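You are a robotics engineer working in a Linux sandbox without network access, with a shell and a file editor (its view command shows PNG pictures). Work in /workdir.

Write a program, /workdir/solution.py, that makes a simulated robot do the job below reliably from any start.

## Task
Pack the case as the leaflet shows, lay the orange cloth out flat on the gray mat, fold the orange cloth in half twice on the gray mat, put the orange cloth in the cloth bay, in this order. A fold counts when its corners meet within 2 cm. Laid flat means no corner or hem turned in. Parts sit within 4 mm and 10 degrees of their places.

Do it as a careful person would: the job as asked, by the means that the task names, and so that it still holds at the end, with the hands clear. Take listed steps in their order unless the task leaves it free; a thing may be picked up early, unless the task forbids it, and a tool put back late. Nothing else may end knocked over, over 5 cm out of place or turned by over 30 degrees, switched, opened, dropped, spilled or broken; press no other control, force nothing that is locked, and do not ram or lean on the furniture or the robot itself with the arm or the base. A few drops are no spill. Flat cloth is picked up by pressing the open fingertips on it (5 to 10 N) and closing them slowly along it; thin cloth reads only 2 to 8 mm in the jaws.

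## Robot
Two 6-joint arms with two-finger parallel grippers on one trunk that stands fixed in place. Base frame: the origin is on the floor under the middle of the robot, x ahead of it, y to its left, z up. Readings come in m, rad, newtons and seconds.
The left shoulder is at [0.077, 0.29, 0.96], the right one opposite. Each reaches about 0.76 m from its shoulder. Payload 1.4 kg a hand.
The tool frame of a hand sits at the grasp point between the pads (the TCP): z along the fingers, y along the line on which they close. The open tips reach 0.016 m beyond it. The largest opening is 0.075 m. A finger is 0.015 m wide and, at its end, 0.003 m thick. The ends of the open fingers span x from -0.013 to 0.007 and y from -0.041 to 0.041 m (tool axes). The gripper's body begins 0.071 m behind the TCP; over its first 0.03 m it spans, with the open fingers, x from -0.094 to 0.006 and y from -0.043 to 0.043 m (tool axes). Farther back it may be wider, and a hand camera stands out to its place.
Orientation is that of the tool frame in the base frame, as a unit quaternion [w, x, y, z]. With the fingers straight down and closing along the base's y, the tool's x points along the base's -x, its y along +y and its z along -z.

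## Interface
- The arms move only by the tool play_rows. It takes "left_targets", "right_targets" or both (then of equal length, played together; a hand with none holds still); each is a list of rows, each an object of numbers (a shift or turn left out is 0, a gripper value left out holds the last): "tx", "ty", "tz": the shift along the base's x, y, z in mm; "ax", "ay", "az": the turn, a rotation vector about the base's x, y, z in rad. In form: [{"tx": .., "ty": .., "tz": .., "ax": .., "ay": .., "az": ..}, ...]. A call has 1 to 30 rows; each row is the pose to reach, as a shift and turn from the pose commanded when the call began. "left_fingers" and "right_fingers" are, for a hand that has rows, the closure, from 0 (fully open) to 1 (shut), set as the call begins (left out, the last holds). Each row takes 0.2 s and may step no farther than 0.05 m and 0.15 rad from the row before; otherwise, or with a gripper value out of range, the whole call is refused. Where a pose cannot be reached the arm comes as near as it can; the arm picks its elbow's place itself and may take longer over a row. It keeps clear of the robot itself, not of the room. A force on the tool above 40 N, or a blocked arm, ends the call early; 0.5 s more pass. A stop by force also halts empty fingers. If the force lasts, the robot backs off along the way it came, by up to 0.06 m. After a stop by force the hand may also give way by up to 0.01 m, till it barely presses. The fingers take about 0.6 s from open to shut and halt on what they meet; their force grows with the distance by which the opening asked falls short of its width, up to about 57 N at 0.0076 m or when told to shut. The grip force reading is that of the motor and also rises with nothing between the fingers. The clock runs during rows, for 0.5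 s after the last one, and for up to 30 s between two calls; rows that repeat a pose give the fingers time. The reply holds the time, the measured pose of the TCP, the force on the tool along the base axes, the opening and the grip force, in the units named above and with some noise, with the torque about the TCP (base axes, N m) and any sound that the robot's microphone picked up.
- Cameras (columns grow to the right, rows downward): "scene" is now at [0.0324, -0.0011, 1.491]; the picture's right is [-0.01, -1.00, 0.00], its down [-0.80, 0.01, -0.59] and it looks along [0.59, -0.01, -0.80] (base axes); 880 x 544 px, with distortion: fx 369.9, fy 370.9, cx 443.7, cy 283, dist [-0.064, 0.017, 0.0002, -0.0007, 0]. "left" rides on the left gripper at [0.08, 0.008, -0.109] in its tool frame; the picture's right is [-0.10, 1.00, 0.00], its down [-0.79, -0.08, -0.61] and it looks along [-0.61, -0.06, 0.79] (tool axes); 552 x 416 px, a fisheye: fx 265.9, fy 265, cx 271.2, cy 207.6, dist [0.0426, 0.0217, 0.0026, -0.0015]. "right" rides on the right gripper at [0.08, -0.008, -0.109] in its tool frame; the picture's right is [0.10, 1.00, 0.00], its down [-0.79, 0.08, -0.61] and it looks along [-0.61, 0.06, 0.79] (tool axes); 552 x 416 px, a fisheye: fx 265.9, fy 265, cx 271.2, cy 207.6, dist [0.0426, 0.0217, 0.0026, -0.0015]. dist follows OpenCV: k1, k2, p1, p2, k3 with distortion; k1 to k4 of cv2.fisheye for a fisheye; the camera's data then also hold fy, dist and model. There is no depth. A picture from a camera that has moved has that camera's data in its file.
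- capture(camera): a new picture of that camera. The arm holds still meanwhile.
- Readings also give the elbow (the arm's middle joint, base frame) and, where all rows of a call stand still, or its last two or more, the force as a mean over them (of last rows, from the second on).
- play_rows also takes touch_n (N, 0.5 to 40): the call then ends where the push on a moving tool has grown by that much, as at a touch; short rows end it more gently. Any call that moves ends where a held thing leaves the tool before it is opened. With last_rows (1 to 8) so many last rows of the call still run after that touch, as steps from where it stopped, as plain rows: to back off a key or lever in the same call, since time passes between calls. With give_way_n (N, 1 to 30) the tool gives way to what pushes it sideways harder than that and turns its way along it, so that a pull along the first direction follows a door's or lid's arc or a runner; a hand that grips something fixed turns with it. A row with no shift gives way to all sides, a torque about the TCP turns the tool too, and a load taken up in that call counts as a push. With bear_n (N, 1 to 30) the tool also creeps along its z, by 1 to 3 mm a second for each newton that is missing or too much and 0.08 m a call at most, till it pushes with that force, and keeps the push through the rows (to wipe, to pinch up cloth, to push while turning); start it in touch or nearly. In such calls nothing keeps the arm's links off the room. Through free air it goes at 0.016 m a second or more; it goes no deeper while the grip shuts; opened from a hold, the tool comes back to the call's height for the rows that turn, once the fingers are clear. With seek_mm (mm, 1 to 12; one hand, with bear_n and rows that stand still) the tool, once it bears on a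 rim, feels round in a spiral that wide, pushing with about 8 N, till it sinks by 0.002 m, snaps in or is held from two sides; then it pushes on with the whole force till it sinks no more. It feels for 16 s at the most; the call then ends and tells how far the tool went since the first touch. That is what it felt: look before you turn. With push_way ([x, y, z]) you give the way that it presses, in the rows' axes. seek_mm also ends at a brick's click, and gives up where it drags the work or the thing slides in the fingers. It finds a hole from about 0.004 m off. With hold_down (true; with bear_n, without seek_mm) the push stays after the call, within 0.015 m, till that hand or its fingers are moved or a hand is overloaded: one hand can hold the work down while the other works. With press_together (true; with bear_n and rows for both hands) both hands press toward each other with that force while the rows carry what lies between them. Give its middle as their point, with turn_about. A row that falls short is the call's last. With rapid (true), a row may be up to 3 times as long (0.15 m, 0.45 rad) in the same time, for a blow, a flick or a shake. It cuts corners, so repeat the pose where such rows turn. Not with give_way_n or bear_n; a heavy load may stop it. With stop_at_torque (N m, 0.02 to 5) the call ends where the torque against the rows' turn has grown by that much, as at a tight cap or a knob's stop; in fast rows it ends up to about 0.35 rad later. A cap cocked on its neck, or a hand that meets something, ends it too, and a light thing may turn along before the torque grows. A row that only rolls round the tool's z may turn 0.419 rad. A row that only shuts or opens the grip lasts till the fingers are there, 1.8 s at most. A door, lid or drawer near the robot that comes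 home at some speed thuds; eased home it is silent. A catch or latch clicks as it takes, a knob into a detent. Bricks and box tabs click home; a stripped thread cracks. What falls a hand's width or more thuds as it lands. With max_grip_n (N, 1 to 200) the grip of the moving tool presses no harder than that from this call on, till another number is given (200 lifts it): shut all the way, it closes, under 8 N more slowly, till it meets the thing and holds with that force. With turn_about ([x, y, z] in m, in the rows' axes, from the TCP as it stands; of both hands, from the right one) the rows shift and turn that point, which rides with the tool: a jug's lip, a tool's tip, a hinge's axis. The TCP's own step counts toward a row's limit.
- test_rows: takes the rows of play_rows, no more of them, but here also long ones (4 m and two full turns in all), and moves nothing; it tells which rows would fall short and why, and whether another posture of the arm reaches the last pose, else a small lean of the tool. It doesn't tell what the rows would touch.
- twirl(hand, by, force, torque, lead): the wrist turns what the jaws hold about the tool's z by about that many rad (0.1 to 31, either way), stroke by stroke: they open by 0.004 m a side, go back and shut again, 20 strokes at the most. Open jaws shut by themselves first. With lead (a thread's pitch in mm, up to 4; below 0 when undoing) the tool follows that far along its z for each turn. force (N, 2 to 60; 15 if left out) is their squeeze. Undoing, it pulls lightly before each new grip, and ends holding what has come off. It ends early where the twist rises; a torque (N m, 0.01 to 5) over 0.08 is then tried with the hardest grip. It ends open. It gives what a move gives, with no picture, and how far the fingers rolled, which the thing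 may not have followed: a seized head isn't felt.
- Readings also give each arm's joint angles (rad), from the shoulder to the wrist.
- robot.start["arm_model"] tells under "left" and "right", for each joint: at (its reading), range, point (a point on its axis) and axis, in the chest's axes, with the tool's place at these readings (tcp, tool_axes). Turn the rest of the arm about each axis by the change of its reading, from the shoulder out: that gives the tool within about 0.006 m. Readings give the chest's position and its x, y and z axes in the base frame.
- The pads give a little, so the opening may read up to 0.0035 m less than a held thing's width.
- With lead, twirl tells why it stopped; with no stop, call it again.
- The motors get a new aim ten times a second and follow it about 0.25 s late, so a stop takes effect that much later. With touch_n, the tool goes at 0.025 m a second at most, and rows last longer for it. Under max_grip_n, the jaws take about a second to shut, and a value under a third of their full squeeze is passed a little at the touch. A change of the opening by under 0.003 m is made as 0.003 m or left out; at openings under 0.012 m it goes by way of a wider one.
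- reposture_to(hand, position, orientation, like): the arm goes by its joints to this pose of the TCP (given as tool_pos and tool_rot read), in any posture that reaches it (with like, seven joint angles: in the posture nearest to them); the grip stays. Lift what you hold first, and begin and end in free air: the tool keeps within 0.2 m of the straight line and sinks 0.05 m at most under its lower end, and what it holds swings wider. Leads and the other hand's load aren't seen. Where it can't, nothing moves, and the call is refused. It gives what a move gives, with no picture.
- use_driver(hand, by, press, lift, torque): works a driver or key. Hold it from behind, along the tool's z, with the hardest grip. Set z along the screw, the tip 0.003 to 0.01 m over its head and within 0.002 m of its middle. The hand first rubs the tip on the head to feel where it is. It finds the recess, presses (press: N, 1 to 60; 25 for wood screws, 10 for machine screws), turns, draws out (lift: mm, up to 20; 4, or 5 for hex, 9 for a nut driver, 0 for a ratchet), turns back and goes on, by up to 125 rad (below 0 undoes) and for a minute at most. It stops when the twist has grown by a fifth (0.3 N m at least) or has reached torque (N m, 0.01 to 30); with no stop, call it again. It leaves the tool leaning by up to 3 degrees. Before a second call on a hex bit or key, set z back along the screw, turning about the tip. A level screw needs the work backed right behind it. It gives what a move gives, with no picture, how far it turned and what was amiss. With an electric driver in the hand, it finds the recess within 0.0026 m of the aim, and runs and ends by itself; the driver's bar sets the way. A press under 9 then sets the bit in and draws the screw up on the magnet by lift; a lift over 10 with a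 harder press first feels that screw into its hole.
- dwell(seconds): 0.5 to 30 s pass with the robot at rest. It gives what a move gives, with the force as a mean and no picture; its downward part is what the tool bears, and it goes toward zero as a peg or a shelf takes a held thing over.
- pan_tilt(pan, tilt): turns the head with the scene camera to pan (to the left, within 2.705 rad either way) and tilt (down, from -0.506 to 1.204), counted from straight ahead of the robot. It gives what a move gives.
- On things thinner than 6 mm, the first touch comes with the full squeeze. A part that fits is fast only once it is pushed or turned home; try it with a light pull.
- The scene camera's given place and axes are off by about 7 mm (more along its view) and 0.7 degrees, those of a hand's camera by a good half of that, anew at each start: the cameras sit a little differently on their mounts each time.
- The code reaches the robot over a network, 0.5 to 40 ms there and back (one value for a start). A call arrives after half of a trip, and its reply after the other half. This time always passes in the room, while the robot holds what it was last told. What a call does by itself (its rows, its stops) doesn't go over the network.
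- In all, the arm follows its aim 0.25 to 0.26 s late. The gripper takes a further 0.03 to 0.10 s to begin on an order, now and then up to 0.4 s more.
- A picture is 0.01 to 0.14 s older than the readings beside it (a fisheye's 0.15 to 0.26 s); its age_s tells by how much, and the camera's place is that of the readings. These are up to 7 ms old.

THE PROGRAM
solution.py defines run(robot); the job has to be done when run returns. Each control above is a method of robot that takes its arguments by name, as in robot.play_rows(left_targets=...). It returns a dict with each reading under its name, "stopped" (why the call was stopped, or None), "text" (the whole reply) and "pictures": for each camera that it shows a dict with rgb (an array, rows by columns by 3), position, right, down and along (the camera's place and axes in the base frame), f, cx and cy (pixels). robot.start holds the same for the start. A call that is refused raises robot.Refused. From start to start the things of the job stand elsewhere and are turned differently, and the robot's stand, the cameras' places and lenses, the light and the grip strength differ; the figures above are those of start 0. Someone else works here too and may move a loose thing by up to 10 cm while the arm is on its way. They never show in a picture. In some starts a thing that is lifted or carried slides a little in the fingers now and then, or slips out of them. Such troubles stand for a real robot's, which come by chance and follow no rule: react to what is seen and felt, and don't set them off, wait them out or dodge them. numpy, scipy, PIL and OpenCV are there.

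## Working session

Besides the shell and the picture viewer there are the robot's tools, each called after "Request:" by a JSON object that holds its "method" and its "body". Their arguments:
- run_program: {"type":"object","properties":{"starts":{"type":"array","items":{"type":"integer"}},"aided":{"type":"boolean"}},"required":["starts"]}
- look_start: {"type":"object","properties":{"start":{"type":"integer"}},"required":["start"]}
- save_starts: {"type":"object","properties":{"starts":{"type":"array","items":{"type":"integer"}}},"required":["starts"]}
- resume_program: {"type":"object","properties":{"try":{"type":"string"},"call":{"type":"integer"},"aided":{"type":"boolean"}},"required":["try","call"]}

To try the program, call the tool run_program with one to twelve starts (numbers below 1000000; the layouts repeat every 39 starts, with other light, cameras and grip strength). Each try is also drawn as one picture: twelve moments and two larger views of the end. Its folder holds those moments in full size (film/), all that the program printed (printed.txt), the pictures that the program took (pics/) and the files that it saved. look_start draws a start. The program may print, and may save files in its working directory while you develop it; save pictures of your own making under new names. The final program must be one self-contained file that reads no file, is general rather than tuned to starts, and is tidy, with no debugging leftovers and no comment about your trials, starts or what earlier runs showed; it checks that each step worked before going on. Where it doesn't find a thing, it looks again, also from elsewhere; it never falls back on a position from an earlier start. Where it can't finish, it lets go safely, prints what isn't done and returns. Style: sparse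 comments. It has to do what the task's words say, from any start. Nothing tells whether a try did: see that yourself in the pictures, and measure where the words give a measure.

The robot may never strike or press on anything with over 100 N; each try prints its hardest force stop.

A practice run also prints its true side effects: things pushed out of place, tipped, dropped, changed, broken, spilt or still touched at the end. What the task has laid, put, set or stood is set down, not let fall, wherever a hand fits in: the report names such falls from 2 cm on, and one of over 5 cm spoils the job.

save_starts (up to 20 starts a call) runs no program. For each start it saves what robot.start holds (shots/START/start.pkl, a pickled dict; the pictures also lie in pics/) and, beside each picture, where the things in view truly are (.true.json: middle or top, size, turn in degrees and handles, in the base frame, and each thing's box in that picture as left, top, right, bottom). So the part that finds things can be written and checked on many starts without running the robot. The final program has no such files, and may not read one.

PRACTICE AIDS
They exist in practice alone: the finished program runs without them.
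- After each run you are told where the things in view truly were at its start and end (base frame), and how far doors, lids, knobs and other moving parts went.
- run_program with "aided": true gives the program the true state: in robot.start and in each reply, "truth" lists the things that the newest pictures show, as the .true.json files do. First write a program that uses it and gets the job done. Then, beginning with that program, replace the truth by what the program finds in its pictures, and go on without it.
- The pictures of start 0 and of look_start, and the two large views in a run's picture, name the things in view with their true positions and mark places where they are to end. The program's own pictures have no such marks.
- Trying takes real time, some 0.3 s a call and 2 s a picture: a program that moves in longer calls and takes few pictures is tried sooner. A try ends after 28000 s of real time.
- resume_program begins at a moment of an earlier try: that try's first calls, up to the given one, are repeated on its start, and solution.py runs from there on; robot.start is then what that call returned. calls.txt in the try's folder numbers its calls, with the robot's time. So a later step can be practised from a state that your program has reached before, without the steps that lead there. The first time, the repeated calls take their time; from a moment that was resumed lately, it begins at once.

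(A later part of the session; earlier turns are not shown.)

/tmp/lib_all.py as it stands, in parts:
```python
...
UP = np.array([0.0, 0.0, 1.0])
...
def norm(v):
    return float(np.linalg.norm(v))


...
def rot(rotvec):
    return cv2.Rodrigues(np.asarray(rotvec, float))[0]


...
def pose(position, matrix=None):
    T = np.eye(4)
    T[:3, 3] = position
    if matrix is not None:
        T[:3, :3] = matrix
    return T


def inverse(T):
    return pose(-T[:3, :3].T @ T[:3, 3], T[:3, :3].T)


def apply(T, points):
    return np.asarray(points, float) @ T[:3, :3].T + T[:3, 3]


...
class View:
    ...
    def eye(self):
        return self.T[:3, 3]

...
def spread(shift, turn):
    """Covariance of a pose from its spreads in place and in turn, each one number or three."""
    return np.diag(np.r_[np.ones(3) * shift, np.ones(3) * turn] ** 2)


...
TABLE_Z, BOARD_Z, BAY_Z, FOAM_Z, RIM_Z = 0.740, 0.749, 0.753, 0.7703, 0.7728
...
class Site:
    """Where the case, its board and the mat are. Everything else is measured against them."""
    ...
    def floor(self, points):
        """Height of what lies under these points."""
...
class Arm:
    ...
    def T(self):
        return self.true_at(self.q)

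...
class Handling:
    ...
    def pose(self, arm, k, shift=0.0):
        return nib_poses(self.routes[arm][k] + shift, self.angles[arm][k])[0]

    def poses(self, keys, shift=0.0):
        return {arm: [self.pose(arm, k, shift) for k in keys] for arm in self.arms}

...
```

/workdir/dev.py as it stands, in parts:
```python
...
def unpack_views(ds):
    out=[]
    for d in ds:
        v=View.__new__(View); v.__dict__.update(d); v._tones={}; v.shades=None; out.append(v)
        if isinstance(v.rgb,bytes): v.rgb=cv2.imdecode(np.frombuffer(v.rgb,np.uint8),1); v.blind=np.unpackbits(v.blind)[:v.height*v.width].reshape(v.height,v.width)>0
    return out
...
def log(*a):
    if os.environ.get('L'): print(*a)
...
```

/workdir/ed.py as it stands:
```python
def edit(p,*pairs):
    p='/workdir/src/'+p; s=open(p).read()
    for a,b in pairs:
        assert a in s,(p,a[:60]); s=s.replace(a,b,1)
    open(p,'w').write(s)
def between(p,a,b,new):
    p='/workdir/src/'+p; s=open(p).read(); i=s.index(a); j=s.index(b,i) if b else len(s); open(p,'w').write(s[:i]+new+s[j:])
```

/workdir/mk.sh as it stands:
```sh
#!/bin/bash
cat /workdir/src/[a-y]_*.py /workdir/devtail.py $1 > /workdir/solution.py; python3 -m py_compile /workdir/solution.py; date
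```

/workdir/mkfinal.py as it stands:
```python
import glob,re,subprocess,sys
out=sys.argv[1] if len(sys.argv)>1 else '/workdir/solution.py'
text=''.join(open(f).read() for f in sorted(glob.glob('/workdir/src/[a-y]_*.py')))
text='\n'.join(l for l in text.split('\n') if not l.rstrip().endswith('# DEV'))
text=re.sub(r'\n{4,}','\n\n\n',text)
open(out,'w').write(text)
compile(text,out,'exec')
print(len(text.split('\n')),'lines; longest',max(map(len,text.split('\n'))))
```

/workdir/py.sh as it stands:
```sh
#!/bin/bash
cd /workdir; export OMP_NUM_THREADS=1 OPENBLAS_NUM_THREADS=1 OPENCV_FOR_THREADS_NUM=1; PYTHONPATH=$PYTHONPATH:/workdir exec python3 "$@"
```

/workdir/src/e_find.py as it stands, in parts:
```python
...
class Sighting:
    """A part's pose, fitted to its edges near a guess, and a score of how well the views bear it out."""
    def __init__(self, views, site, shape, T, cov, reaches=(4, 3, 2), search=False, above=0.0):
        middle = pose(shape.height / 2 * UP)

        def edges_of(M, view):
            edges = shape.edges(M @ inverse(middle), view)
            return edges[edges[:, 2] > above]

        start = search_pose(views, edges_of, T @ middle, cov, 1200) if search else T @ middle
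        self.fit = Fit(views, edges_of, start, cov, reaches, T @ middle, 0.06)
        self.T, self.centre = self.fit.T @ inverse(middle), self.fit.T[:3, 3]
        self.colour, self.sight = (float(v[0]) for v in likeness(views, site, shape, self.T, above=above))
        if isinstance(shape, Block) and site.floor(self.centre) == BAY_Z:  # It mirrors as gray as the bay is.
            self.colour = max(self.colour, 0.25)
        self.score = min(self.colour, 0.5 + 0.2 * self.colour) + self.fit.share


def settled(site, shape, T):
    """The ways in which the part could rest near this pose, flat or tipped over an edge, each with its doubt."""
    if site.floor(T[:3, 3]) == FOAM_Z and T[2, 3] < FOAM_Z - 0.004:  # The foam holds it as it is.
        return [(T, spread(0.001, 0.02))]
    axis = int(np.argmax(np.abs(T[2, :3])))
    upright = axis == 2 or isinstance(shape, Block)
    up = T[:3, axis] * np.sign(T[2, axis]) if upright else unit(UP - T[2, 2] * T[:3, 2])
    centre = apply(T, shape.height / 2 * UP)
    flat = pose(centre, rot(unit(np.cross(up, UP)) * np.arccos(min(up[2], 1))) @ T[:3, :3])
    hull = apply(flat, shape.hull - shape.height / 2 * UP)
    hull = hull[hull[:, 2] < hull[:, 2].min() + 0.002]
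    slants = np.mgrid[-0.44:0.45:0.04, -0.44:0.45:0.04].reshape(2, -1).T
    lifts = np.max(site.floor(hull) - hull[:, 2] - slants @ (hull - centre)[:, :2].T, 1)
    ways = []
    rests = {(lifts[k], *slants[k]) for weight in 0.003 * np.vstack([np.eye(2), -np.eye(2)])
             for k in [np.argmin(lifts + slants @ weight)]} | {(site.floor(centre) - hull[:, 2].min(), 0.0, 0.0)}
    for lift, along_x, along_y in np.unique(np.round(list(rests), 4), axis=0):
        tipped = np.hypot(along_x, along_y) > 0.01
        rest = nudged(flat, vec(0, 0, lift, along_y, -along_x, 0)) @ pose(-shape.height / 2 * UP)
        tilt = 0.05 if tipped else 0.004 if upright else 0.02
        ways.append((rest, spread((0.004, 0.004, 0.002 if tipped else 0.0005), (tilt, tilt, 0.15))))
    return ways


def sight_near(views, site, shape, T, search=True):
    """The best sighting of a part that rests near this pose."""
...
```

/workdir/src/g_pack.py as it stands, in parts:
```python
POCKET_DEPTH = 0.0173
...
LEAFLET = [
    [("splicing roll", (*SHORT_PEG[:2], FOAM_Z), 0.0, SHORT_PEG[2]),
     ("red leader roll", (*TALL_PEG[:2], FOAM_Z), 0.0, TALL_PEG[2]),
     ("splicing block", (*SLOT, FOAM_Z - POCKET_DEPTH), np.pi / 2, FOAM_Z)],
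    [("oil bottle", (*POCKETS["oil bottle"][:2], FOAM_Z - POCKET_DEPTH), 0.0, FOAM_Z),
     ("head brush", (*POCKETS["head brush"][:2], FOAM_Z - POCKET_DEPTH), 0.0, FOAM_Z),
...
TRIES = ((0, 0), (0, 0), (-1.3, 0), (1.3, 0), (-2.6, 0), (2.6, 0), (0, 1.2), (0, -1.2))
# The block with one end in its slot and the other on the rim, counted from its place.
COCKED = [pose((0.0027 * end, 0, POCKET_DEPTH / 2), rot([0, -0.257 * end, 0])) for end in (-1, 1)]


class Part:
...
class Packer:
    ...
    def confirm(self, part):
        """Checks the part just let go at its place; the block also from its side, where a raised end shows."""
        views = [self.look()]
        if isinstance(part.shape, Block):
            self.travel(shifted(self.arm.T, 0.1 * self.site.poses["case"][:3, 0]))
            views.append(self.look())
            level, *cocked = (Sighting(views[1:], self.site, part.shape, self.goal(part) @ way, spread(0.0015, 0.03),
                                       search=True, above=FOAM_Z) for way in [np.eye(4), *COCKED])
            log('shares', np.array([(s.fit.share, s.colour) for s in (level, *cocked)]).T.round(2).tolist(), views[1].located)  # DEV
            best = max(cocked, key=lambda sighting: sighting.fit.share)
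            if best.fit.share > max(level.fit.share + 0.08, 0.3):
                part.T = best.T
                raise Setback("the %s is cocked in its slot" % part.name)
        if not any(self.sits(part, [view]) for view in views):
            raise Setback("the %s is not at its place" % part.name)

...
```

Request:
{"method": "run_program", "body": {"starts": [43,77,80,82,78,81], "aided": true}}

```text
start 43: the program ran to its end; ended at 148 s after 82 calls; force stops 0; side effects: none; picture: runs/062_start43/film.png
truly, at the start (base frame, m): splicing block middle [0.289, -0.515, 0.761], turned -138.0 degrees; leader roll middle [0.519, -0.376, 0.757], turned -172.0 degrees; leader roll middle [0.383, -0.537, 0.748], turned 70.0 degrees; splicing roll middle [0.512, -0.541, 0.748], turned -126.0 degrees; head brush middle [0.44, -0.449, 0.784], turned -168.0 degrees; oil bottle middle [0.449, -0.583, 0.777], turned -101.0 degrees; head cleaner bottle middle [0.427, -0.373, 0.787], turned -105.0 degrees; swab tube middle [0.365, -0.408, 0.788], turned 50.0 degrees; orange cloth middle [0.349, 0.141, 0.754], its own corners [[0.34, 0.259, 0.741], [0.364, 0.176, 0.741], [0.417, 0.072, 0.741], [0.421, 0.143, 0.741]], 25% lying open; gray mat top [0.395, 0.09, 0.74], turned -90.0 degrees; cloth bay top [0.458, -0.232, 0.753], turned -90.0 degrees; case board middle [0.395, -0.31, 0.744], turned -90.0 degrees; tape care case middle [0.395, -0.232, 0.774], turned -90.0 degrees
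truly, at the end (base frame, m): splicing block middle [0.278, -0.29, 0.777], turned 90.0 degrees; leader roll middle [0.519, -0.376, 0.757], turned -172.0 degrees; leader roll middle [0.383, -0.537, 0.748], turned 70.0 degrees; head brush middle [0.44, -0.449, 0.784], turned -168.0 degrees; head cleaner bottle middle [0.427, -0.373, 0.787], turned -105.0 degrees; swab tube middle [0.365, -0.408, 0.788], turned 50.0 degrees; orange cloth middle [0.349, 0.141, 0.754], its own corners [[0.34, 0.259, 0.741], [0.364, 0.176, 0.741], [0.417, 0.072, 0.741], [0.421, 0.143, 0.741]], 25% lying open; gray mat top [0.395, 0.09, 0.74], turned -90.0 degrees; cloth bay top [0.458, -0.232, 0.753], turned -90.0 degrees; tape care case middle [0.395, -0.232, 0.774], turned -90.0 degrees; case board middle [0.395, -0.31, 0.744], turned -90.0 degrees
Trying again: test

start 77: the program ran to its end; ended at 139 s after 81 calls; force stops 0; side effects: none; picture: runs/062_start77/film.png
truly, at the start (base frame, m): splicing block middle [0.242, -0.442, 0.764], turned -81.0 degrees; leader roll middle [0.267, -0.328, 0.757], turned -71.0 degrees; leader roll middle [0.46, -0.516, 0.748], turned 61.0 degrees; splicing roll middle [0.317, -0.41, 0.757], turned -90.0 degrees; head brush middle [0.34, -0.459, 0.775], turned -100.0 degrees; oil bottle middle [0.37, -0.364, 0.786], turned -145.0 degrees; head cleaner bottle middle [0.477, -0.371, 0.787], turned -36.0 degrees; swab tube middle [0.327, -0.522, 0.779], turned -66.0 degrees; orange cloth middle [0.354, 0.149, 0.756], its own corners [[0.312, 0.244, 0.741], [0.357, 0.175, 0.74], [0.441, 0.103, 0.741], [0.264, 0.095, 0.741]], 29% lying open; gray mat top [0.345, 0.14, 0.74], turned -90.0 degrees; cloth bay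 top [0.408, -0.182, 0.753], turned -90.0 degrees; tape care case middle [0.345, -0.182, 0.774], turned -90.0 degrees; case board middle [0.345, -0.26, 0.744], turned -90.0 degrees; case leaflet middle [0.652, 0.02, 0.873], turned -85.0 degrees; blue t-shirt middle [0.635, -0.446, 0.775], its own corners (two of the hem, then the upper outer ends) [[0.63, -0.527, 0.742], [0.612, -0.451, 0.741], [0.733, -0.43, 0.741], [0.562, -0.507, 0.743]], the middle of its top edge [0.688, -0.354, 0.742], 17% lying open
truly, at the end (base frame, m): splicing block middle [0.225, -0.241, 0.768], turned 90.0 degrees; leader roll middle [0.267, -0.328, 0.757], turned -71.0 degrees; leader roll middle [0.46, -0.516, 0.748], turned 61.0 degrees; splicing roll middle [0.317, -0.41, 0.757], turned -90.0 degrees; head brush middle [0.34, -0.459, 0.775], turned -100.0 degrees; oil bottle middle [0.37, -0.364, 0.786], turned -145.0 degrees; head cleaner bottle middle [0.477, -0.371, 0.787], turned -36.0 degrees; swab tube middle [0.327, -0.522, 0.779], turned -66.0 degrees; orange cloth middle [0.354, 0.149, 0.756], its own corners [[0.312, 0.244, 0.741], [0.357, 0.175, 0.74], [0.441, 0.103, 0.741], [0.264, 0.095, 0.741]], 29% lying open; gray mat top [0.345, 0.14, 0.74], turned -90.0 degrees; cloth bay top [0.408, -0.182, 0.753], turned -90.0 degrees; case board middle [0.345, -0.26, 0.744], turned -90.0 degrees; tape care case middle [0.345, -0.182, 0.774], turned -90.0 degrees; blue t-shirt middle [0.635, -0.446, 0.775], its own corners (two of the hem, then the upper outer ends) [[0.63, -0.527, 0.742], [0.612, -0.451, 0.741], [0.733, -0.43, 0.741], [0.562, -0.507, 0.743]], the middle of its top edge [0.688, -0.354, 0.742], 17% lying open; case leaflet middle [0.652, 0.02, 0.873], turned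 -85.0 degrees
Trying again: test

start 80: the program ran to its end; ended at 141 s after 69 calls; force stops 0; side effects: none; picture: runs/062_start80/film.png
truly, at the start (base frame, m): splicing block middle [0.448, -0.397, 0.764], turned -48.0 degrees; leader roll middle [0.485, -0.504, 0.748], turned -138.0 degrees; leader roll middle [0.38, -0.495, 0.748], turned 165.0 degrees; splicing roll middle [0.307, -0.44, 0.757], turned -14.0 degrees; head brush middle [0.379, -0.392, 0.784], turned 73.0 degrees; oil bottle middle [0.32, -0.354, 0.786], turned 80.0 degrees; head cleaner bottle middle [0.461, -0.328, 0.787], turned -90.0 degrees; swab tube middle [0.235, -0.524, 0.779], turned -110.0 degrees; orange cloth middle [0.361, 0.221, 0.756], its own corners [[0.362, 0.337, 0.741], [0.387, 0.263, 0.741], [0.438, 0.139, 0.741], [0.259, 0.183, 0.741]], 30% lying open; gray mat top [0.345, 0.14, 0.74], turned -90.0 degrees; cloth bay top [0.408, -0.182, 0.753], turned -90.0 degrees; tape care case middle [0.345, -0.182, 0.774], turned -90.0 degrees; case board middle [0.345, -0.26, 0.744], turned -90.0 degrees
truly, at the end (base frame, m): splicing block middle [0.225, -0.239, 0.777], turned 90.0 degrees; leader roll middle [0.485, -0.504, 0.748], turned -138.0 degrees; leader roll middle [0.38, -0.495, 0.748], turned 165.0 degrees; splicing roll middle [0.307, -0.44, 0.757], turned -14.0 degrees; head brush middle [0.379, -0.392, 0.784], turned 73.0 degrees; oil bottle middle [0.32, -0.354, 0.786], turned 80.0 degrees; head cleaner bottle middle [0.461, -0.328, 0.787], turned -90.0 degrees; swab tube middle [0.235, -0.524, 0.779], turned -110.0 degrees; orange cloth middle [0.361, 0.221, 0.756], its own corners [[0.362, 0.337, 0.741], [0.387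, 0.263, 0.741], [0.438, 0.139, 0.741], [0.259, 0.183, 0.741]], 30% lying open; gray mat top [0.345, 0.14, 0.74], turned -90.0 degrees; cloth bay top [0.408, -0.182, 0.753], turned -90.0 degrees; blue t-shirt middle [0.635, -0.446, 0.775], its own corners (two of the hem, then the upper outer ends) [[0.63, -0.527, 0.742], [0.612, -0.451, 0.741], [0.733, -0.43, 0.741], [0.562, -0.507, 0.743]], the middle of its top edge [0.688, -0.354, 0.742], 17% lying open; case board middle [0.345, -0.26, 0.744], turned -90.0 degrees; tape care case middle [0.345, -0.182, 0.774], turned -90.0 degrees
Trying again: test
Trying again: the splicing block is not where it was seen

start 82: the program ran to its end; ended at 146 s after 86 calls; force stops 0; side effects: none; picture: runs/062_start82/film.png
truly, at the start (base frame, m): splicing block middle [0.289, -0.515, 0.761], turned -138.0 degrees; leader roll middle [0.519, -0.376, 0.757], turned -172.0 degrees; leader roll middle [0.383, -0.537, 0.748], turned 70.0 degrees; splicing roll middle [0.512, -0.541, 0.748], turned -126.0 degrees; head brush middle [0.44, -0.449, 0.784], turned -168.0 degrees; oil bottle middle [0.449, -0.583, 0.777], turned -101.0 degrees; head cleaner bottle middle [0.427, -0.373, 0.787], turned -105.0 degrees; swab tube middle [0.365, -0.408, 0.788], turned 50.0 degrees; orange cloth middle [0.349, 0.141, 0.754], its own corners [[0.34, 0.259, 0.741], [0.364, 0.176, 0.741], [0.417, 0.072, 0.741], [0.421, 0.143, 0.741]], 25% lying open; gray mat top [0.395, 0.09, 0.74], turned -90.0 degrees; cloth bay top [0.458, -0.232, 0.753], turned -90.0 degrees; case board middle [0.395, -0.31, 0.744], turned -90.0 degrees; tape care case middle [0.395, -0.232, 0.774], turned -90.0 degrees; case leaflet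 middle [0.729, 0.008, 0.873], turned -73.0 degrees
truly, at the end (base frame, m): splicing block middle [0.276, -0.293, 0.777], turned -89.0 degrees; leader roll middle [0.519, -0.376, 0.757], turned -172.0 degrees; leader roll middle [0.383, -0.537, 0.748], turned 70.0 degrees; head brush middle [0.44, -0.449, 0.784], turned -168.0 degrees; head cleaner bottle middle [0.427, -0.373, 0.787], turned -105.0 degrees; swab tube middle [0.365, -0.408, 0.788], turned 50.0 degrees; orange cloth middle [0.349, 0.141, 0.754], its own corners [[0.34, 0.259, 0.741], [0.364, 0.176, 0.741], [0.417, 0.072, 0.741], [0.421, 0.143, 0.741]], 25% lying open; gray mat top [0.395, 0.09, 0.74], turned -90.0 degrees; cloth bay top [0.459, -0.232, 0.753], turned -90.0 degrees; tape care case middle [0.395, -0.232, 0.774], turned -90.0 degrees; case board middle [0.395, -0.31, 0.744], turned -90.0 degrees
Trying again: test

start 78: the program ran to its end; ended at 142 s after 66 calls; force stops 0; side effects: none; picture: runs/062_start78/film.png
truly, at the start (base frame, m): splicing block middle [0.3, -0.381, 0.764], turned 5.0 degrees; leader roll middle [0.418, -0.372, 0.757], turned 75.0 degrees; leader roll middle [0.411, -0.461, 0.753], turned 178.0 degrees; splicing roll middle [0.31, -0.53, 0.748], turned -111.0 degrees; head brush middle [0.58, -0.435, 0.784], turned 35.0 degrees; oil bottle middle [0.572, -0.343, 0.786], turned -160.0 degrees; head cleaner bottle middle [0.491, -0.483, 0.778], turned -9.0 degrees; swab tube middle [0.572, -0.527, 0.779], turned 74.0 degrees; orange cloth middle [0.459, 0.244, 0.753], its own corners [[0.447, 0.353, 0.746], [0.47, 0.293, 0.741], [0.539, 0.15, 0.746], [0.383, 0.254, 0.741]], 29% lying open; gray mat top [0.445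, 0.14, 0.74], turned -90.0 degrees; cloth bay top [0.508, -0.182, 0.753], turned -90.0 degrees; case board middle [0.445, -0.26, 0.744], turned -90.0 degrees; tape care case middle [0.445, -0.182, 0.774], turned -90.0 degrees
truly, at the end (base frame, m): splicing block middle [0.326, -0.239, 0.777], turned 90.0 degrees; leader roll middle [0.418, -0.372, 0.757], turned 75.0 degrees; leader roll middle [0.411, -0.461, 0.753], turned 178.0 degrees; splicing roll middle [0.31, -0.53, 0.748], turned -111.0 degrees; head brush middle [0.58, -0.435, 0.784], turned 35.0 degrees; oil bottle middle [0.572, -0.343, 0.786], turned -160.0 degrees; head cleaner bottle middle [0.491, -0.483, 0.778], turned -9.0 degrees; swab tube middle [0.572, -0.527, 0.779], turned 74.0 degrees; orange cloth middle [0.459, 0.244, 0.753], its own corners [[0.447, 0.353, 0.746], [0.47, 0.293, 0.741], [0.539, 0.15, 0.746], [0.383, 0.254, 0.741]], 29% lying open; gray mat top [0.445, 0.14, 0.74], turned -90.0 degrees; cloth bay top [0.508, -0.182, 0.753], turned -90.0 degrees; blue t-shirt middle [0.735, -0.446, 0.775], its own corners (two of the hem, then the upper outer ends) [[0.73, -0.527, 0.742], [0.712, -0.451, 0.741], [0.833, -0.43, 0.741], [0.662, -0.507, 0.743]], the middle of its top edge [0.788, -0.355, 0.742], 17% lying open; case board middle [0.445, -0.26, 0.744], turned -90.0 degrees; tape care case middle [0.445, -0.182, 0.774], turned -90.0 degrees
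Trying again: test
Trying again: a part was moved

start 81: the program ran to its end; ended at 137 s after 82 calls; force stops 0; side effects: none; picture: runs/062_start81/film.png
truly, at the start (base frame, m): splicing block middle [0.323, -0.416, 0.764], turned 90.0 degrees; leader roll middle [0.268, -0.556, 0.748], turned -142.0 degrees; leader roll middle [0.523, -0.379, 0.757], turned 112.0 degrees; splicing roll middle [0.547, -0.539, 0.748], turned -173.0 degrees; head brush middle [0.456, -0.412, 0.784], turned 61.0 degrees; oil bottle middle [0.259, -0.397, 0.786], turned 119.0 degrees; head cleaner bottle middle [0.523, -0.471, 0.787], turned 88.0 degrees; swab tube middle [0.363, -0.564, 0.779], turned 91.0 degrees; orange cloth middle [0.419, 0.144, 0.754], its own corners [[0.42, 0.259, 0.741], [0.439, 0.182, 0.741], [0.5, 0.057, 0.741], [0.34, 0.143, 0.741]], 28% lying open; gray mat top [0.395, 0.09, 0.74], turned -90.0 degrees; cloth bay top [0.458, -0.232, 0.753], turned -90.0 degrees; case board middle [0.395, -0.31, 0.744], turned -90.0 degrees; tape care case middle [0.395, -0.232, 0.774], turned -90.0 degrees
truly, at the end (base frame, m): splicing block middle [0.276, -0.291, 0.768], turned -90.0 degrees; leader roll middle [0.523, -0.379, 0.757], turned 112.0 degrees; splicing roll middle [0.547, -0.539, 0.748], turned -173.0 degrees; head brush middle [0.456, -0.412, 0.784], turned 61.0 degrees; oil bottle middle [0.259, -0.397, 0.786], turned 119.0 degrees; head cleaner bottle middle [0.523, -0.471, 0.787], turned 88.0 degrees; swab tube middle [0.363, -0.564, 0.779], turned 91.0 degrees; orange cloth middle [0.419, 0.144, 0.754], its own corners [[0.42, 0.259, 0.741], [0.439, 0.182, 0.741], [0.5, 0.057, 0.741], [0.34, 0.143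, 0.741]], 28% lying open; gray mat top [0.395, 0.09, 0.74], turned -90.0 degrees; cloth bay top [0.458, -0.232, 0.753], turned -90.0 degrees; case board middle [0.395, -0.31, 0.744], turned -90.0 degrees; tape care case middle [0.395, -0.232, 0.774], turned -90.0 degrees; blue t-shirt middle [0.685, -0.496, 0.775], its own corners (two of the hem, then the upper outer ends) [[0.68, -0.577, 0.742], [0.662, -0.501, 0.741], [0.783, -0.48, 0.741], [0.612, -0.557, 0.743]], the middle of its top edge [0.738, -0.404, 0.742], 17% lying open; case leaflet middle [0.733, -0.079, 0.873], turned -94.0 degrees
Trying again: test
```

```bash
cd /workdir; for d in runs/062_*; do echo == $d; grep -v "found\|still" $d/log.txt | awk '/plan splicing block/{f=1} f' | grep "shares\|COCK\|TRUTH\|SETB\|sits\|grip\|DONE\|DEVSTOP\|down\|near\|Error" | cut -c1-230; done
```

```text
== runs/062_start43
[29 81s] near splicing block [ 0.0978 -4.1874 -4.8385] 0.7657 0.5418 1.0000 True
[31 83s] near splicing block [-0.945   1.7688  5.0993] 0.7343 0.4174 1.0000 True
[33 87s] grip 0.0214 0.0220 55.9000 [-0.5689  0.4154  0.8087 -2.9302  5.5121  4.8705]
[52 114s] shares [[0.1, 0.06, 0.48], [-0.24, -0.31, 0.33]] True
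[52 114s] COCKTEST the splicing block is cocked in its slot
[52 114s] COCKPOSE [ 0.2808 -0.3032  0.7755] [0.2579 0.0029 0.9662]
[52 114s] TRUTH now [{'centre': [0.277, -0.282, 0.778], 'size': [0.068, 0.022, 0.03], 'yaw': 91.0, 'tilt': 18, 'foot_top_z': [0.753, 0.803]}]
[52 114s] SETBACK test
[56 117s] near splicing block [-0.698   0.2977 -0.3094] 0.1748 0.5771 1.0000 True
[58 118s] near splicing block [ 0.0517  0.0456 -0.2033] -0.0318 0.4754 1.0000 True
[61 123s] grip 0.0214 0.0220 56.0000 [ 0.2827 -0.1392 -1.0231 -1.8639 -3.6169 -2.581 ]
[82 148s] DEVSTOP
== runs/062_start77
[28 75s] near splicing block [ 0.8504 -1.3185  0.1511] 0.7692 0.6099 1.0000 True
[30 76s] near splicing block [-0.2334 -0.6055  0.0293] 0.7642 0.5833 1.0000 True
[33 82s] grip 0.0213 0.0220 55.7000 [-0.6653  1.0039 -0.5448  3.5797  1.3411  3.2333]
[51 108s] shares [[0.22, 0.13, 0.78], [-0.09, -0.34, 0.34]] True
[51 108s] COCKTEST the splicing block is cocked in its slot
[51 108s] COCKPOSE [ 0.2253 -0.2357  0.7763] [ 0.2497 -0.0062  0.9683]
[51 108s] TRUTH now [{'centre': [0.225, -0.239, 0.777], 'size': [0.068, 0.022, 0.03], 'yaw': 90.0, 'tilt': 16, 'foot_top_z': [0.753, 0.801]}]
[51 108s] SETBACK test
[55 110s] near splicing block [-0.4789  0.466   0.0547] 0.5090 0.5476 1.0000 True
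[57 112s] near splicing block [-0.1728  0.0222 -0.1416] -0.1076 0.5887 1.0000 True
[61 118s] grip 0.0213 0.0220 56.1000 [-0.0123 -1.279  -0.1826  2.3717 -2.0575  6.3493]
[74 133s] down 1.0984 1.2793 [-0.63  0.04  5.12]
[80 139s] shares [[0.7, 0.15, 0.16], [-0.32, -0.66, -0.45]] True
[80 139s] sits splicing block [-0.8308 -0.2763 -0.1229  2.37   -9.4248 -1.1033] 0.2895 0.5894 1.0000
[81 139s] TRUTH end [{'centre': [0.225, -0.241, 0.768], 'size': [0.068, 0.022, 0.03], 'yaw': 90.0, 'tilt': 0, 'foot_top_z': [0.753, 0.783]}]
[81 139s] DONE
== runs/062_start78
[28 78s] near splicing block [-0.2594 -0.0638  0.2597] 0.7503 0.3759 1.0000 True
[30 80s] near splicing block [-0.3806 -0.0309  0.0328] 0.5441 0.4243 1.0000 True
[32 84s] grip 0.0213 0.0220 56.7000 [-1.4438  0.0339 -0.3126 -0.5774  5.3228 -0.4928]
[45 101s] shares [[0.16, 0.69, 0.06], [-0.42, -0.31, -0.47]] True
[45 101s] COCKTEST the splicing block is cocked in its slot
[45 101s] COCKPOSE [ 0.3213 -0.241   0.776 ] [-0.2557  0.0044  0.9667]
[45 101s] TRUTH now [{'centre': [0.326, -0.239, 0.777], 'size': [0.068, 0.022, 0.03], 'yaw': 90.0, 'tilt': 15, 'foot_top_z': [0.753, 0.8]}]
[45 101s] SETBACK test
[49 103s] near splicing block [-0.2156  0.0446 -0.1322] -0.2576 0.5610 1.0000 True
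[51 105s] SETBACK a part was moved
[60 124s] sits splicing block [-0.5931 -0.0402  0.0671 -0.8895 -6.4454 -7.9546] 0.0714 0.3945 1.4033
[66 142s] DEVSTOP
== runs/062_start80
[30 74s] near splicing block [ 1.1395 -0.7919  0.183 ] 0.7692 0.4524 1.0000 True
[32 76s] near splicing block [1.0131 0.7326 0.0735] 0.7692 0.3571 1.0000 False
[34 79s] grip 0.0213 0.0220 54.8000 [-0.3021 -0.9143 -0.1191 -0.7511 -1.4109  4.1665]
[48 99s] shares [[0.15, 0.58, 0.21], [-0.47, -0.44, -0.51]] True
[48 99s] COCKTEST the splicing block is cocked in its slot
[48 99s] COCKPOSE [ 0.23   -0.2404  0.7764] [-0.2575  0.0011  0.9663]
[48 99s] TRUTH now [{'centre': [0.225, -0.239, 0.777], 'size': [0.068, 0.022, 0.03], 'yaw': 90.0, 'tilt': 16, 'foot_top_z': [0.753, 0.8]}]
[48 99s] SETBACK test
[52 102s] near splicing block [-0.4152 -0.1367 -0.1584] -0.1066 0.5488 1.0000 True
[54 103s] near splicing block [-0.402  -0.0935 -0.1977] -0.1979 0.5454 1.0000 True
[54 103s] SETBACK the splicing block is not where it was seen
[63 123s] sits splicing block [-0.8873 -0.0263  0.3454  2.9451 -9.7324 -4.0295] -0.2484 0.4027 2.2736
[69 141s] DEVSTOP
== runs/062_start81
[28 73s] near splicing block [-0.0349  0.0199  0.2422] 0.7692 0.5463 1.0000 True
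[30 75s] near splicing block [-0.126  -0.2841 -0.0514] 0.7253 0.4730 1.0000 True
[32 78s] grip 0.0215 0.0220 55.1000 [-0.366   0.4004 -0.1262  3.4034 -2.5296  1.6451]
[50 105s] shares [[0.16, 0.12, 0.71], [-0.36, -0.52, -0.03]] True
[50 105s] COCKTEST the splicing block is cocked in its slot
[50 105s] COCKPOSE [ 0.2853 -0.2825  0.7762] [ 0.2562 -0.0014  0.9666]
[50 105s] TRUTH now [{'centre': [0.275, -0.291, 0.777], 'size': [0.068, 0.022, 0.03], 'yaw': -90.0, 'tilt': 15, 'foot_top_z': [0.753, 0.8]}]
[50 105s] SETBACK test
[56 107s] near splicing block [-0.2473  0.2598 -0.1054] 0.4190 0.5119 1.0000 True
[58 109s] near splicing block [-0.1117  0.0776 -0.3105] -0.3382 0.6313 1.0000 True
[62 116s] grip 0.0215 0.0220 54.9000 [ 0.0073 -0.7394 -0.8641  0.0547 -3.1836 -1.8639]
[75 130s] down 0.8280 0.3996 [-1.6  0.4  3.4]
[81 137s] shares [[0.73, 0.11, 0.11], [-0.33, -0.69, -0.52]] True
[81 137s] sits splicing block [-0.1333 -0.5309 -0.2981  3.0839 -2.1847 -2.1949] 0.2167 0.5892 1.0000
[82 137s] TRUTH end [{'centre': [0.276, -0.291, 0.768], 'size': [0.068, 0.022, 0.03], 'yaw': -90.0, 'tilt': 0, 'foot_top_z': [0.753, 0.783]}]
[82 137s] DONE
== runs/062_start82
[28 80s] near splicing block [ 2.6205 -1.6132 -4.5234] 0.7515 0.4643 1.0000 True
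[30 82s] near splicing block [-3.3237  0.1613  5.2781] 0.6512 0.3533 1.0000 True
[32 85s] grip 0.0213 0.0220 56.0000 [ 0.1459  0.554   0.773  -0.1702  2.3937  7.2771]
[47 104s] shares [[0.46, 0.12, 0.1], [-0.41, -0.46, -0.41]] True
[47 104s] sits splicing block [ -1.61    -0.1674   0.0879   2.3194 -16.9036  -6.3218] 0.5091 0.5238 1.0000
[47 104s] COCKTEST missed
[47 104s] TRUTH now [{'centre': [0.274, -0.292, 0.786], 'size': [0.068, 0.022, 0.03], 'yaw': -91.0, 'tilt': 0, 'foot_top_z': [0.771, 0.801]}]
[47 104s] SETBACK test
[51 107s] near splicing block [-1.6265  0.1949  0.0557] 0.2763 0.5259 1.0000 True
[53 108s] near splicing block [-0.11    0.0022 -0.0058] 0.1368 0.5110 1.0000 True
[56 113s] grip 0.0216 0.0220 56.0000 [ 0.2724 -0.4516  0.3711 -1.5752 -0.8177  2.6623]
[86 146s] DEVSTOP
```

```bash
cd /workdir && grep "not as before" runs/062_*/log.txt | cut -c1-200; cat > e_tmp.py <<'EOF'
from ed import *
edit('e_find.py',
("""        if isinstance(shape, Block) and site.floor(self.centre) == BAY_Z:  # It mirrors as gray as the bay is.
            self.colour = max(self.colour, 0.25)
""","""        if isinstance(shape, Block) and (site.floor(self.centre) == BAY_Z or (wedged(site, T) and T[2, 2] < 0.99)):
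            self.colour = max(self.colour, 0.25)  # It mirrors as gray as the case is.
"""),
("""def settled(site, shape, T):
""",'''def wedged(site, T):
    """Whether a part at this pose reaches into the foam, which then holds it as it is."""
    return site.floor(T[:3, 3]) == FOAM_Z and T[2, 3] < FOAM_Z - 0.004


def settled(site, shape, T):
'''),
("""    if site.floor(T[:3, 3]) == FOAM_Z and T[2, 3] < FOAM_Z - 0.004:  # The foam holds it as it is.
""","""    if wedged(site, T):
"""))
edit('g_pack.py',
("""# The block with one end in its slot and the other on the rim, counted from its place.
COCKED = [pose((0.0027 * end, 0, POCKET_DEPTH / 2), rot([0, -0.257 * end, 0])) for end in (-1, 1)]
""","""# The block with either end or both on the rim of its slot, counted from its place.
COCKED = [*(pose((0.0027 * end, 0, POCKET_DEPTH / 2), rot([0, -0.257 * end, 0])) for end in (-1, 1)),
          pose(POCKET_DEPTH * UP)]
"""))
EOF
python3 e_tmp.py; cat > /tmp/ov.py <<'EOF'
import os,sys,re,glob,pickle
from dev import *
from multiprocessing import Pool
blk=Part(*LEAFLET[0][2])
def load(d):
    V=pickle.load(open(d+'/views.pkl','rb')); site=Site.__new__(Site); site.__dict__.update(V['site']); return V,site,open(d+'/log.txt').read(),site.poses['case']@blk.place
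def sh(v,site,g): return [Sighting([v],site,blk.shape,g@w,spread(0.0015,0.03),search=True,above=FOAM_Z) for w in [np.eye(4),*COCKED]]
def new(d):
    V,site,L,g=load(d); out=d[5:]; best=None
    for m in re.finditer(r'\[(\d+) \d+s\] (shares|near splicing)',L):
        v=unpack_views([V[int(m[1])]])[0]
        if m[2]=='shares':
            S=sh(v,site,g); out+='  side '+' '.join('%2.0f'%(100*s.fit.share) for s in S); best=max(S[1:],key=lambda s:s.fit.share).T
        elif best is not None:
            s=sight_near([v],site,blk.shape,best); out+='  near %.2f/%.2f d%.1f'%(s.score,s.fit.share,1000*norm((s.T-best)[:3,3]))
    return out
def old(d):
    V,site,L,g=load(d); a=int(re.search(r'\[(\d+) \d+s\] sits splicing block',L)[1]); b=int(re.search(r'\[(\d+) \d+s\] missing',L)[1]); out=[]
    for k in sorted(q for q in V if q!='site' and a<q<b):
        v=unpack_views([V[k]])[0]; e=apply(inverse(g),v.eye); ang=np.degrees(np.arctan2(abs(e[1]),e[2]-0.03))
        if ang>20 and getattr(v,'located',0) and norm(e)<0.3 and e[1]*g[0,1]>0 and len(out)<7:
            S=sh(v,site,g)
            if S[0].fit.expected>60: out.append('%d°:%2.0f|%2.0f %2.0f %2.0f'%(ang,*(100*s.fit.share for s in S)))
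    return d[5:]+' '+'  '.join(out)
with Pool(2) as p:
    print('\n'.join(p.map(new,sorted(glob.glob('runs/062_*'))))); print('\n'.join(p.map(old,sorted(glob.glob('runs/054_*')))))
EOF
./mk.sh /tmp/ck.py; time timeout 80 ./py.sh /tmp/ov.py
```

```text
runs/062_start43/log.txt:[58 118s] not as before splicing block -0.0322 1.0000 -0.0318 0.4754 [ 0.0517  0.0456 -0.2033]
runs/062_start77/log.txt:[57 112s] not as before splicing block -0.0911 1.0000 -0.1076 0.5887 [-0.1728  0.0222 -0.1416]
runs/062_start78/log.txt:[49 103s] not as before splicing block -0.2489 1.0000 -0.2576 0.5610 [-0.2156  0.0446 -0.1322]
runs/062_start78/log.txt:[51 105s] not as before splicing block -0.2548 1.0000 -0.2590 0.4446 [-0.2626  0.0216 -0.215 ]
runs/062_start80/log.txt:[52 102s] not as before splicing block -0.1061 1.0000 -0.1066 0.5488 [-0.4152 -0.1367 -0.1584]
runs/062_start80/log.txt:[54 103s] not as before splicing block -0.1938 1.0000 -0.1979 0.5454 [-0.402  -0.0935 -0.1977]
runs/062_start81/log.txt:[58 109s] not as before splicing block -0.3249 1.0000 -0.3382 0.6313 [-0.1117  0.0776 -0.3105]
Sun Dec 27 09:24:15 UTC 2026
062_start43  side  6  7 49 13  near 0.82/0.57 d0.7  near 0.70/0.45 d0.6
062_start77  side 16 13 75 12  near 1.11/0.61 d0.6  near 0.86/0.61 d0.7  side 71 16 14 33
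062_start78  side 13 68  5 11  near 0.78/0.53 d0.2
062_start80  side 16 59 16 18  near 0.79/0.54 d0.4  near 0.82/0.57 d0.4
062_start81  side 18 14 71 10  near 0.95/0.55 d0.4  near 0.87/0.62 d0.5  side 70 13 14 26
062_start82  side 47 12  9 48  near 0.85/0.59 d1.4  near 0.69/0.56 d1.6
054_start52 
054_start53 37°:58|11 15  0  20°:73|20 13  0  21°:62|15 15 26  24°:64|17 11 17
054_start54 20°:68|16 12 20  21°:57|12 10 31  25°:66| 9 13 32
054_start55 24°:65|14  9 18  26°:67|14 10  3  31°:62| 7 10 25  20°:64|22 20  4
054_start56 26°:68|15 20 19  28°:71|11 14 28  33°:69|12 15 38  21°:74|22 26  1
054_start57 23°:68|15 14 21  25°:63|17 11 20  25°:59|12 12 23  29°:61|10  6 26
054_start58 25°:70|14 15 22  27°:71|14 16 19  31°:63|11 13 35  20°:73|17 16 10
054_start59 
054_start60 
054_start61 25°:64|12 10 11  26°:63|10  7  6  29°:63| 7 14 35  20°:69|18 13 28
054_start62 23°:65|11 10  1  24°:70|12 10 16  28°:82| 9 11 38
054_start63 22°:48|15 12 20
real	0m11.568s
user	0m19.450s
sys	0m1.624s
```

```bash
cd /workdir && cat > e_tmp.py <<'EOF'
from ed import *
edit('g_pack.py',("max(level.fit.share + 0.08, 0.3)","max(0.8 * level.fit.share, 0.36)"))
EOF
python3 e_tmp.py; python3 mkfinal.py; python3 /tmp/names.py; python3 -m py_compile solution.py && cp solution.py sol_063.py && rm -rf src_063 && cp -r src src_063; diff sol_059.py solution.py; grep -n "DEV\|log(\|open(\|truth" solution.py; awk 'length>125' solution.py | wc -l; wc -l solution.py
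```

```text
2968 lines; longest 122
undefined set()
used once [] []
attr never read set()
attr never set ['BORDER_REPLICATE', 'CHAIN_APPROX_NONE', 'DOUBT', 'GaussianBlur', 'INTER_LINEAR', 'MORPH_CLOSE', 'MORPH_OPEN', 'RETR_EXTERNAL', 'ROW_KEYS', 'Refused', 'Rodrigues', 'Sobel', 'abs', 'all', 'any', 'append', 'arange', 'arccos', 'arcsin', 'arctan2', 'argmax', 'argmin', 'argsort', 'argwhere', 'array', 'as_matrix', 'as_rotvec', 'asarray', 'ascontiguousarray', 'astype', 'block', 'boxPoints', 'broadcast_arrays', 'c_', 'capture', 'ceil', 'cholesky', 'clip', 'column_stack', 'combinations', 'concatenate', 'contourArea', 'convexHull', 'copy', 'cos', 'cross', 'cumsum', 'default_rng', 'diag', 'diff', 'dilate', 'distance_transform_edt', 'dstack', 'einsum', 'exp', 'fillConvexPoly', 'findContours', 'flatnonzero', 'float32', 'from_euler', 'from_matrix', 'from_quat', 'from_rotvec', 'fromkeys', 'full', 'full_like', 'gaussian_filter1d', 'geomspace', 'get', 'groove', 'half', 'hstack', 'hypot', 'inf', 'int32', 'integers', 'interp', 'inv', 'isfinite', 'islice', 'items', 'join', 'kron', 'linalg', 'linspace', 'log', 'lstsq', 'max', 'maximum', 'maximum_filter1d', 'mean', 'median', 'meshgrid', 'mgrid', 'min', 'minAreaRect', 'minimum', 'minimum_filter', 'morphologyEx', 'moveaxis', 'ogrid', 'ones', 'ones_like', 'outer', 'pan_tilt', 'permutations', 'pi', 'play_rows', 'polylines', 'product', 'ptp', 'r_', 'random', 'remap', 'repeat', 'reshape', 'resize', 'round', 'search', 'select', 'sign', 'sin', 'sort', 'spins', 'sqrt', 'stack', 'standard_normal', 'start', 'sum', 'suppress', 'svd', 'tanh', 'tensordot', 'test_rows', 'tile', 'transpose', 'uint8', 'uniform', 'unique', 'unravel_index', 'values', 'vstack', 'where', 'zeros']
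1153,1154c1153,1154
<         if isinstance(shape, Block) and site.floor(self.centre) == BAY_Z:  # It mirrors as gray as the bay is.
<             self.colour = max(self.colour, 0.25)
---
>         if isinstance(shape, Block) and (site.floor(self.centre) == BAY_Z or (wedged(site, T) and T[2, 2] < 0.99)):
>             self.colour = max(self.colour, 0.25)  # It mirrors as gray as the case is.
1157a1158,1162
> def wedged(site, T):
>     """Whether a part at this pose reaches into the foam, which then holds it as it is."""
>     return site.floor(T[:3, 3]) == FOAM_Z and T[2, 3] < FOAM_Z - 0.004
> 
> 
1159a1165,1166
>     if wedged(site, T):
>         return [(T, spread(0.001, 0.02))]
1409a1417,1419
> # The block with either end or both on the rim of its slot, counted from its place.
> COCKED = [*(pose((0.0027 * end, 0, POCKET_DEPTH / 2), rot([0, -0.257 * end, 0])) for end in (-1, 1)),
>           pose(POCKET_DEPTH * UP)]
1524a1535,1549
>     def confirm(self, part):
>         """Checks the part just let go at its place; the block also from its side, where a raised end shows."""
>         views = [self.look()]
>         if isinstance(part.shape, Block):
>             self.travel(shifted(self.arm.T, 0.1 * self.site.poses["case"][:3, 0]))
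>             views.append(self.look())
>             level, *cocked = (Sighting(views[1:], self.site, part.shape, self.goal(part) @ way, spread(0.0015, 0.03),
>                                        search=True, above=FOAM_Z) for way in [np.eye(4), *COCKED])
>             best = max(cocked, key=lambda sighting: sighting.fit.share)
>             if best.fit.share > max(0.8 * level.fit.share, 0.36):
>                 part.T = best.T
>                 raise Setback("the %s is cocked in its slot" % part.name)
>         if not any(self.sits(part, [view]) for view in views):
>             raise Setback("the %s is not at its place" % part.name)
> 
1650,1651c1675
<     def watch(self, part, grasp, pressing=False):
<         """Looks whether the part has slid in the fingers since; returns the view."""
---
>     def check_hold(self, part, grasp):
1654a1679,1682
> 
>     def watch(self, part, grasp, pressing=False):
>         """Looks whether the part has slid in the fingers since; returns the view."""
>         self.check_hold(part, grasp)
1729a1758
>         drifts = [np.zeros(3)]
1731c1760
<             aim = shifted(goal, (x * unit(np.cross(arm.T[:3, 1], UP)) + y * arm.T[:3, 1]) / 1000)
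---
>             aim = shifted(goal, (x * unit(np.cross(arm.T[:3, 1], UP)) + y * arm.T[:3, 1]) / 1000 - np.mean(drifts, 0))
1734,1735c1763
<                 if not self.sits(part, [self.look()]):
<                     raise Setback("the %s is not at its place" % part.name)
---
>                 self.confirm(part)
1739a1768
>             drifts.append(np.clip((arm.T @ self.held - aim)[:3, 3] * (1, 1, 0), -0.002, 0.002))
1743a1773
>         self.check_hold(part, grasp)
1762,1763c1792,1803
<             if self.load is not None:
<                 self.set_down(part, grasp, origin)
---
>             self.put_back(part, grasp, origin)
> 
>     def put_back(self, part, grasp, origin):
>         """Frees the hand, if it still holds the part: where that stood, else at a free spot, else right where it is."""
>         if self.load is None:
>             return
>         spots = [self.standing(part.shape, spot, self.goal(part)[:3, :3]) for spot, _ in self.free_spots(part)]
>         for T in (spots if origin[2, 3] < self.site.floor(origin[:3, 3]) - 0.007 else [origin, origin]):
>             with contextlib.suppress(Setback, Unfinished):
>                 if self.load is not None:
>                     self.set_down(part, grasp, T)
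>         self.give_up(part)
1777,1778c1817,1818
<                 if self.load is not None:
<                     break
---
>             finally:
>                 self.give_up(part)
1803c1843
<     def give_up(self):
---
>     def give_up(self, part):
1809c1849
<             self.let_go(self.parts[0], OPEN)
---
>             self.let_go(part, OPEN)
2925,2926c2965,2966
<         with contextlib.suppress(Setback, Unfinished, robot.Refused):
<             if job:
---
>         if job:
>             with contextlib.suppress(Setback, Unfinished, robot.Refused):
2928,2929d2967
<             elif packer:
<                 packer.give_up()
335:    image = np.dstack([np.log(image[..., 0]), image[..., 1:]])
1046:                light = np.log(sample(view.tones(0.8), pixels)[..., 0])[:, view.sees(pixels).all(0)]
1096:        log = np.log(cv2.GaussianBlur(view.rgb.astype(np.float32), (0, 0), 0.8) + 8)
1119:    return np.clip(np.log(ratio) / 3, -1, 1 - 0.85 * shade[..., 4])
0
2967 solution.py
```

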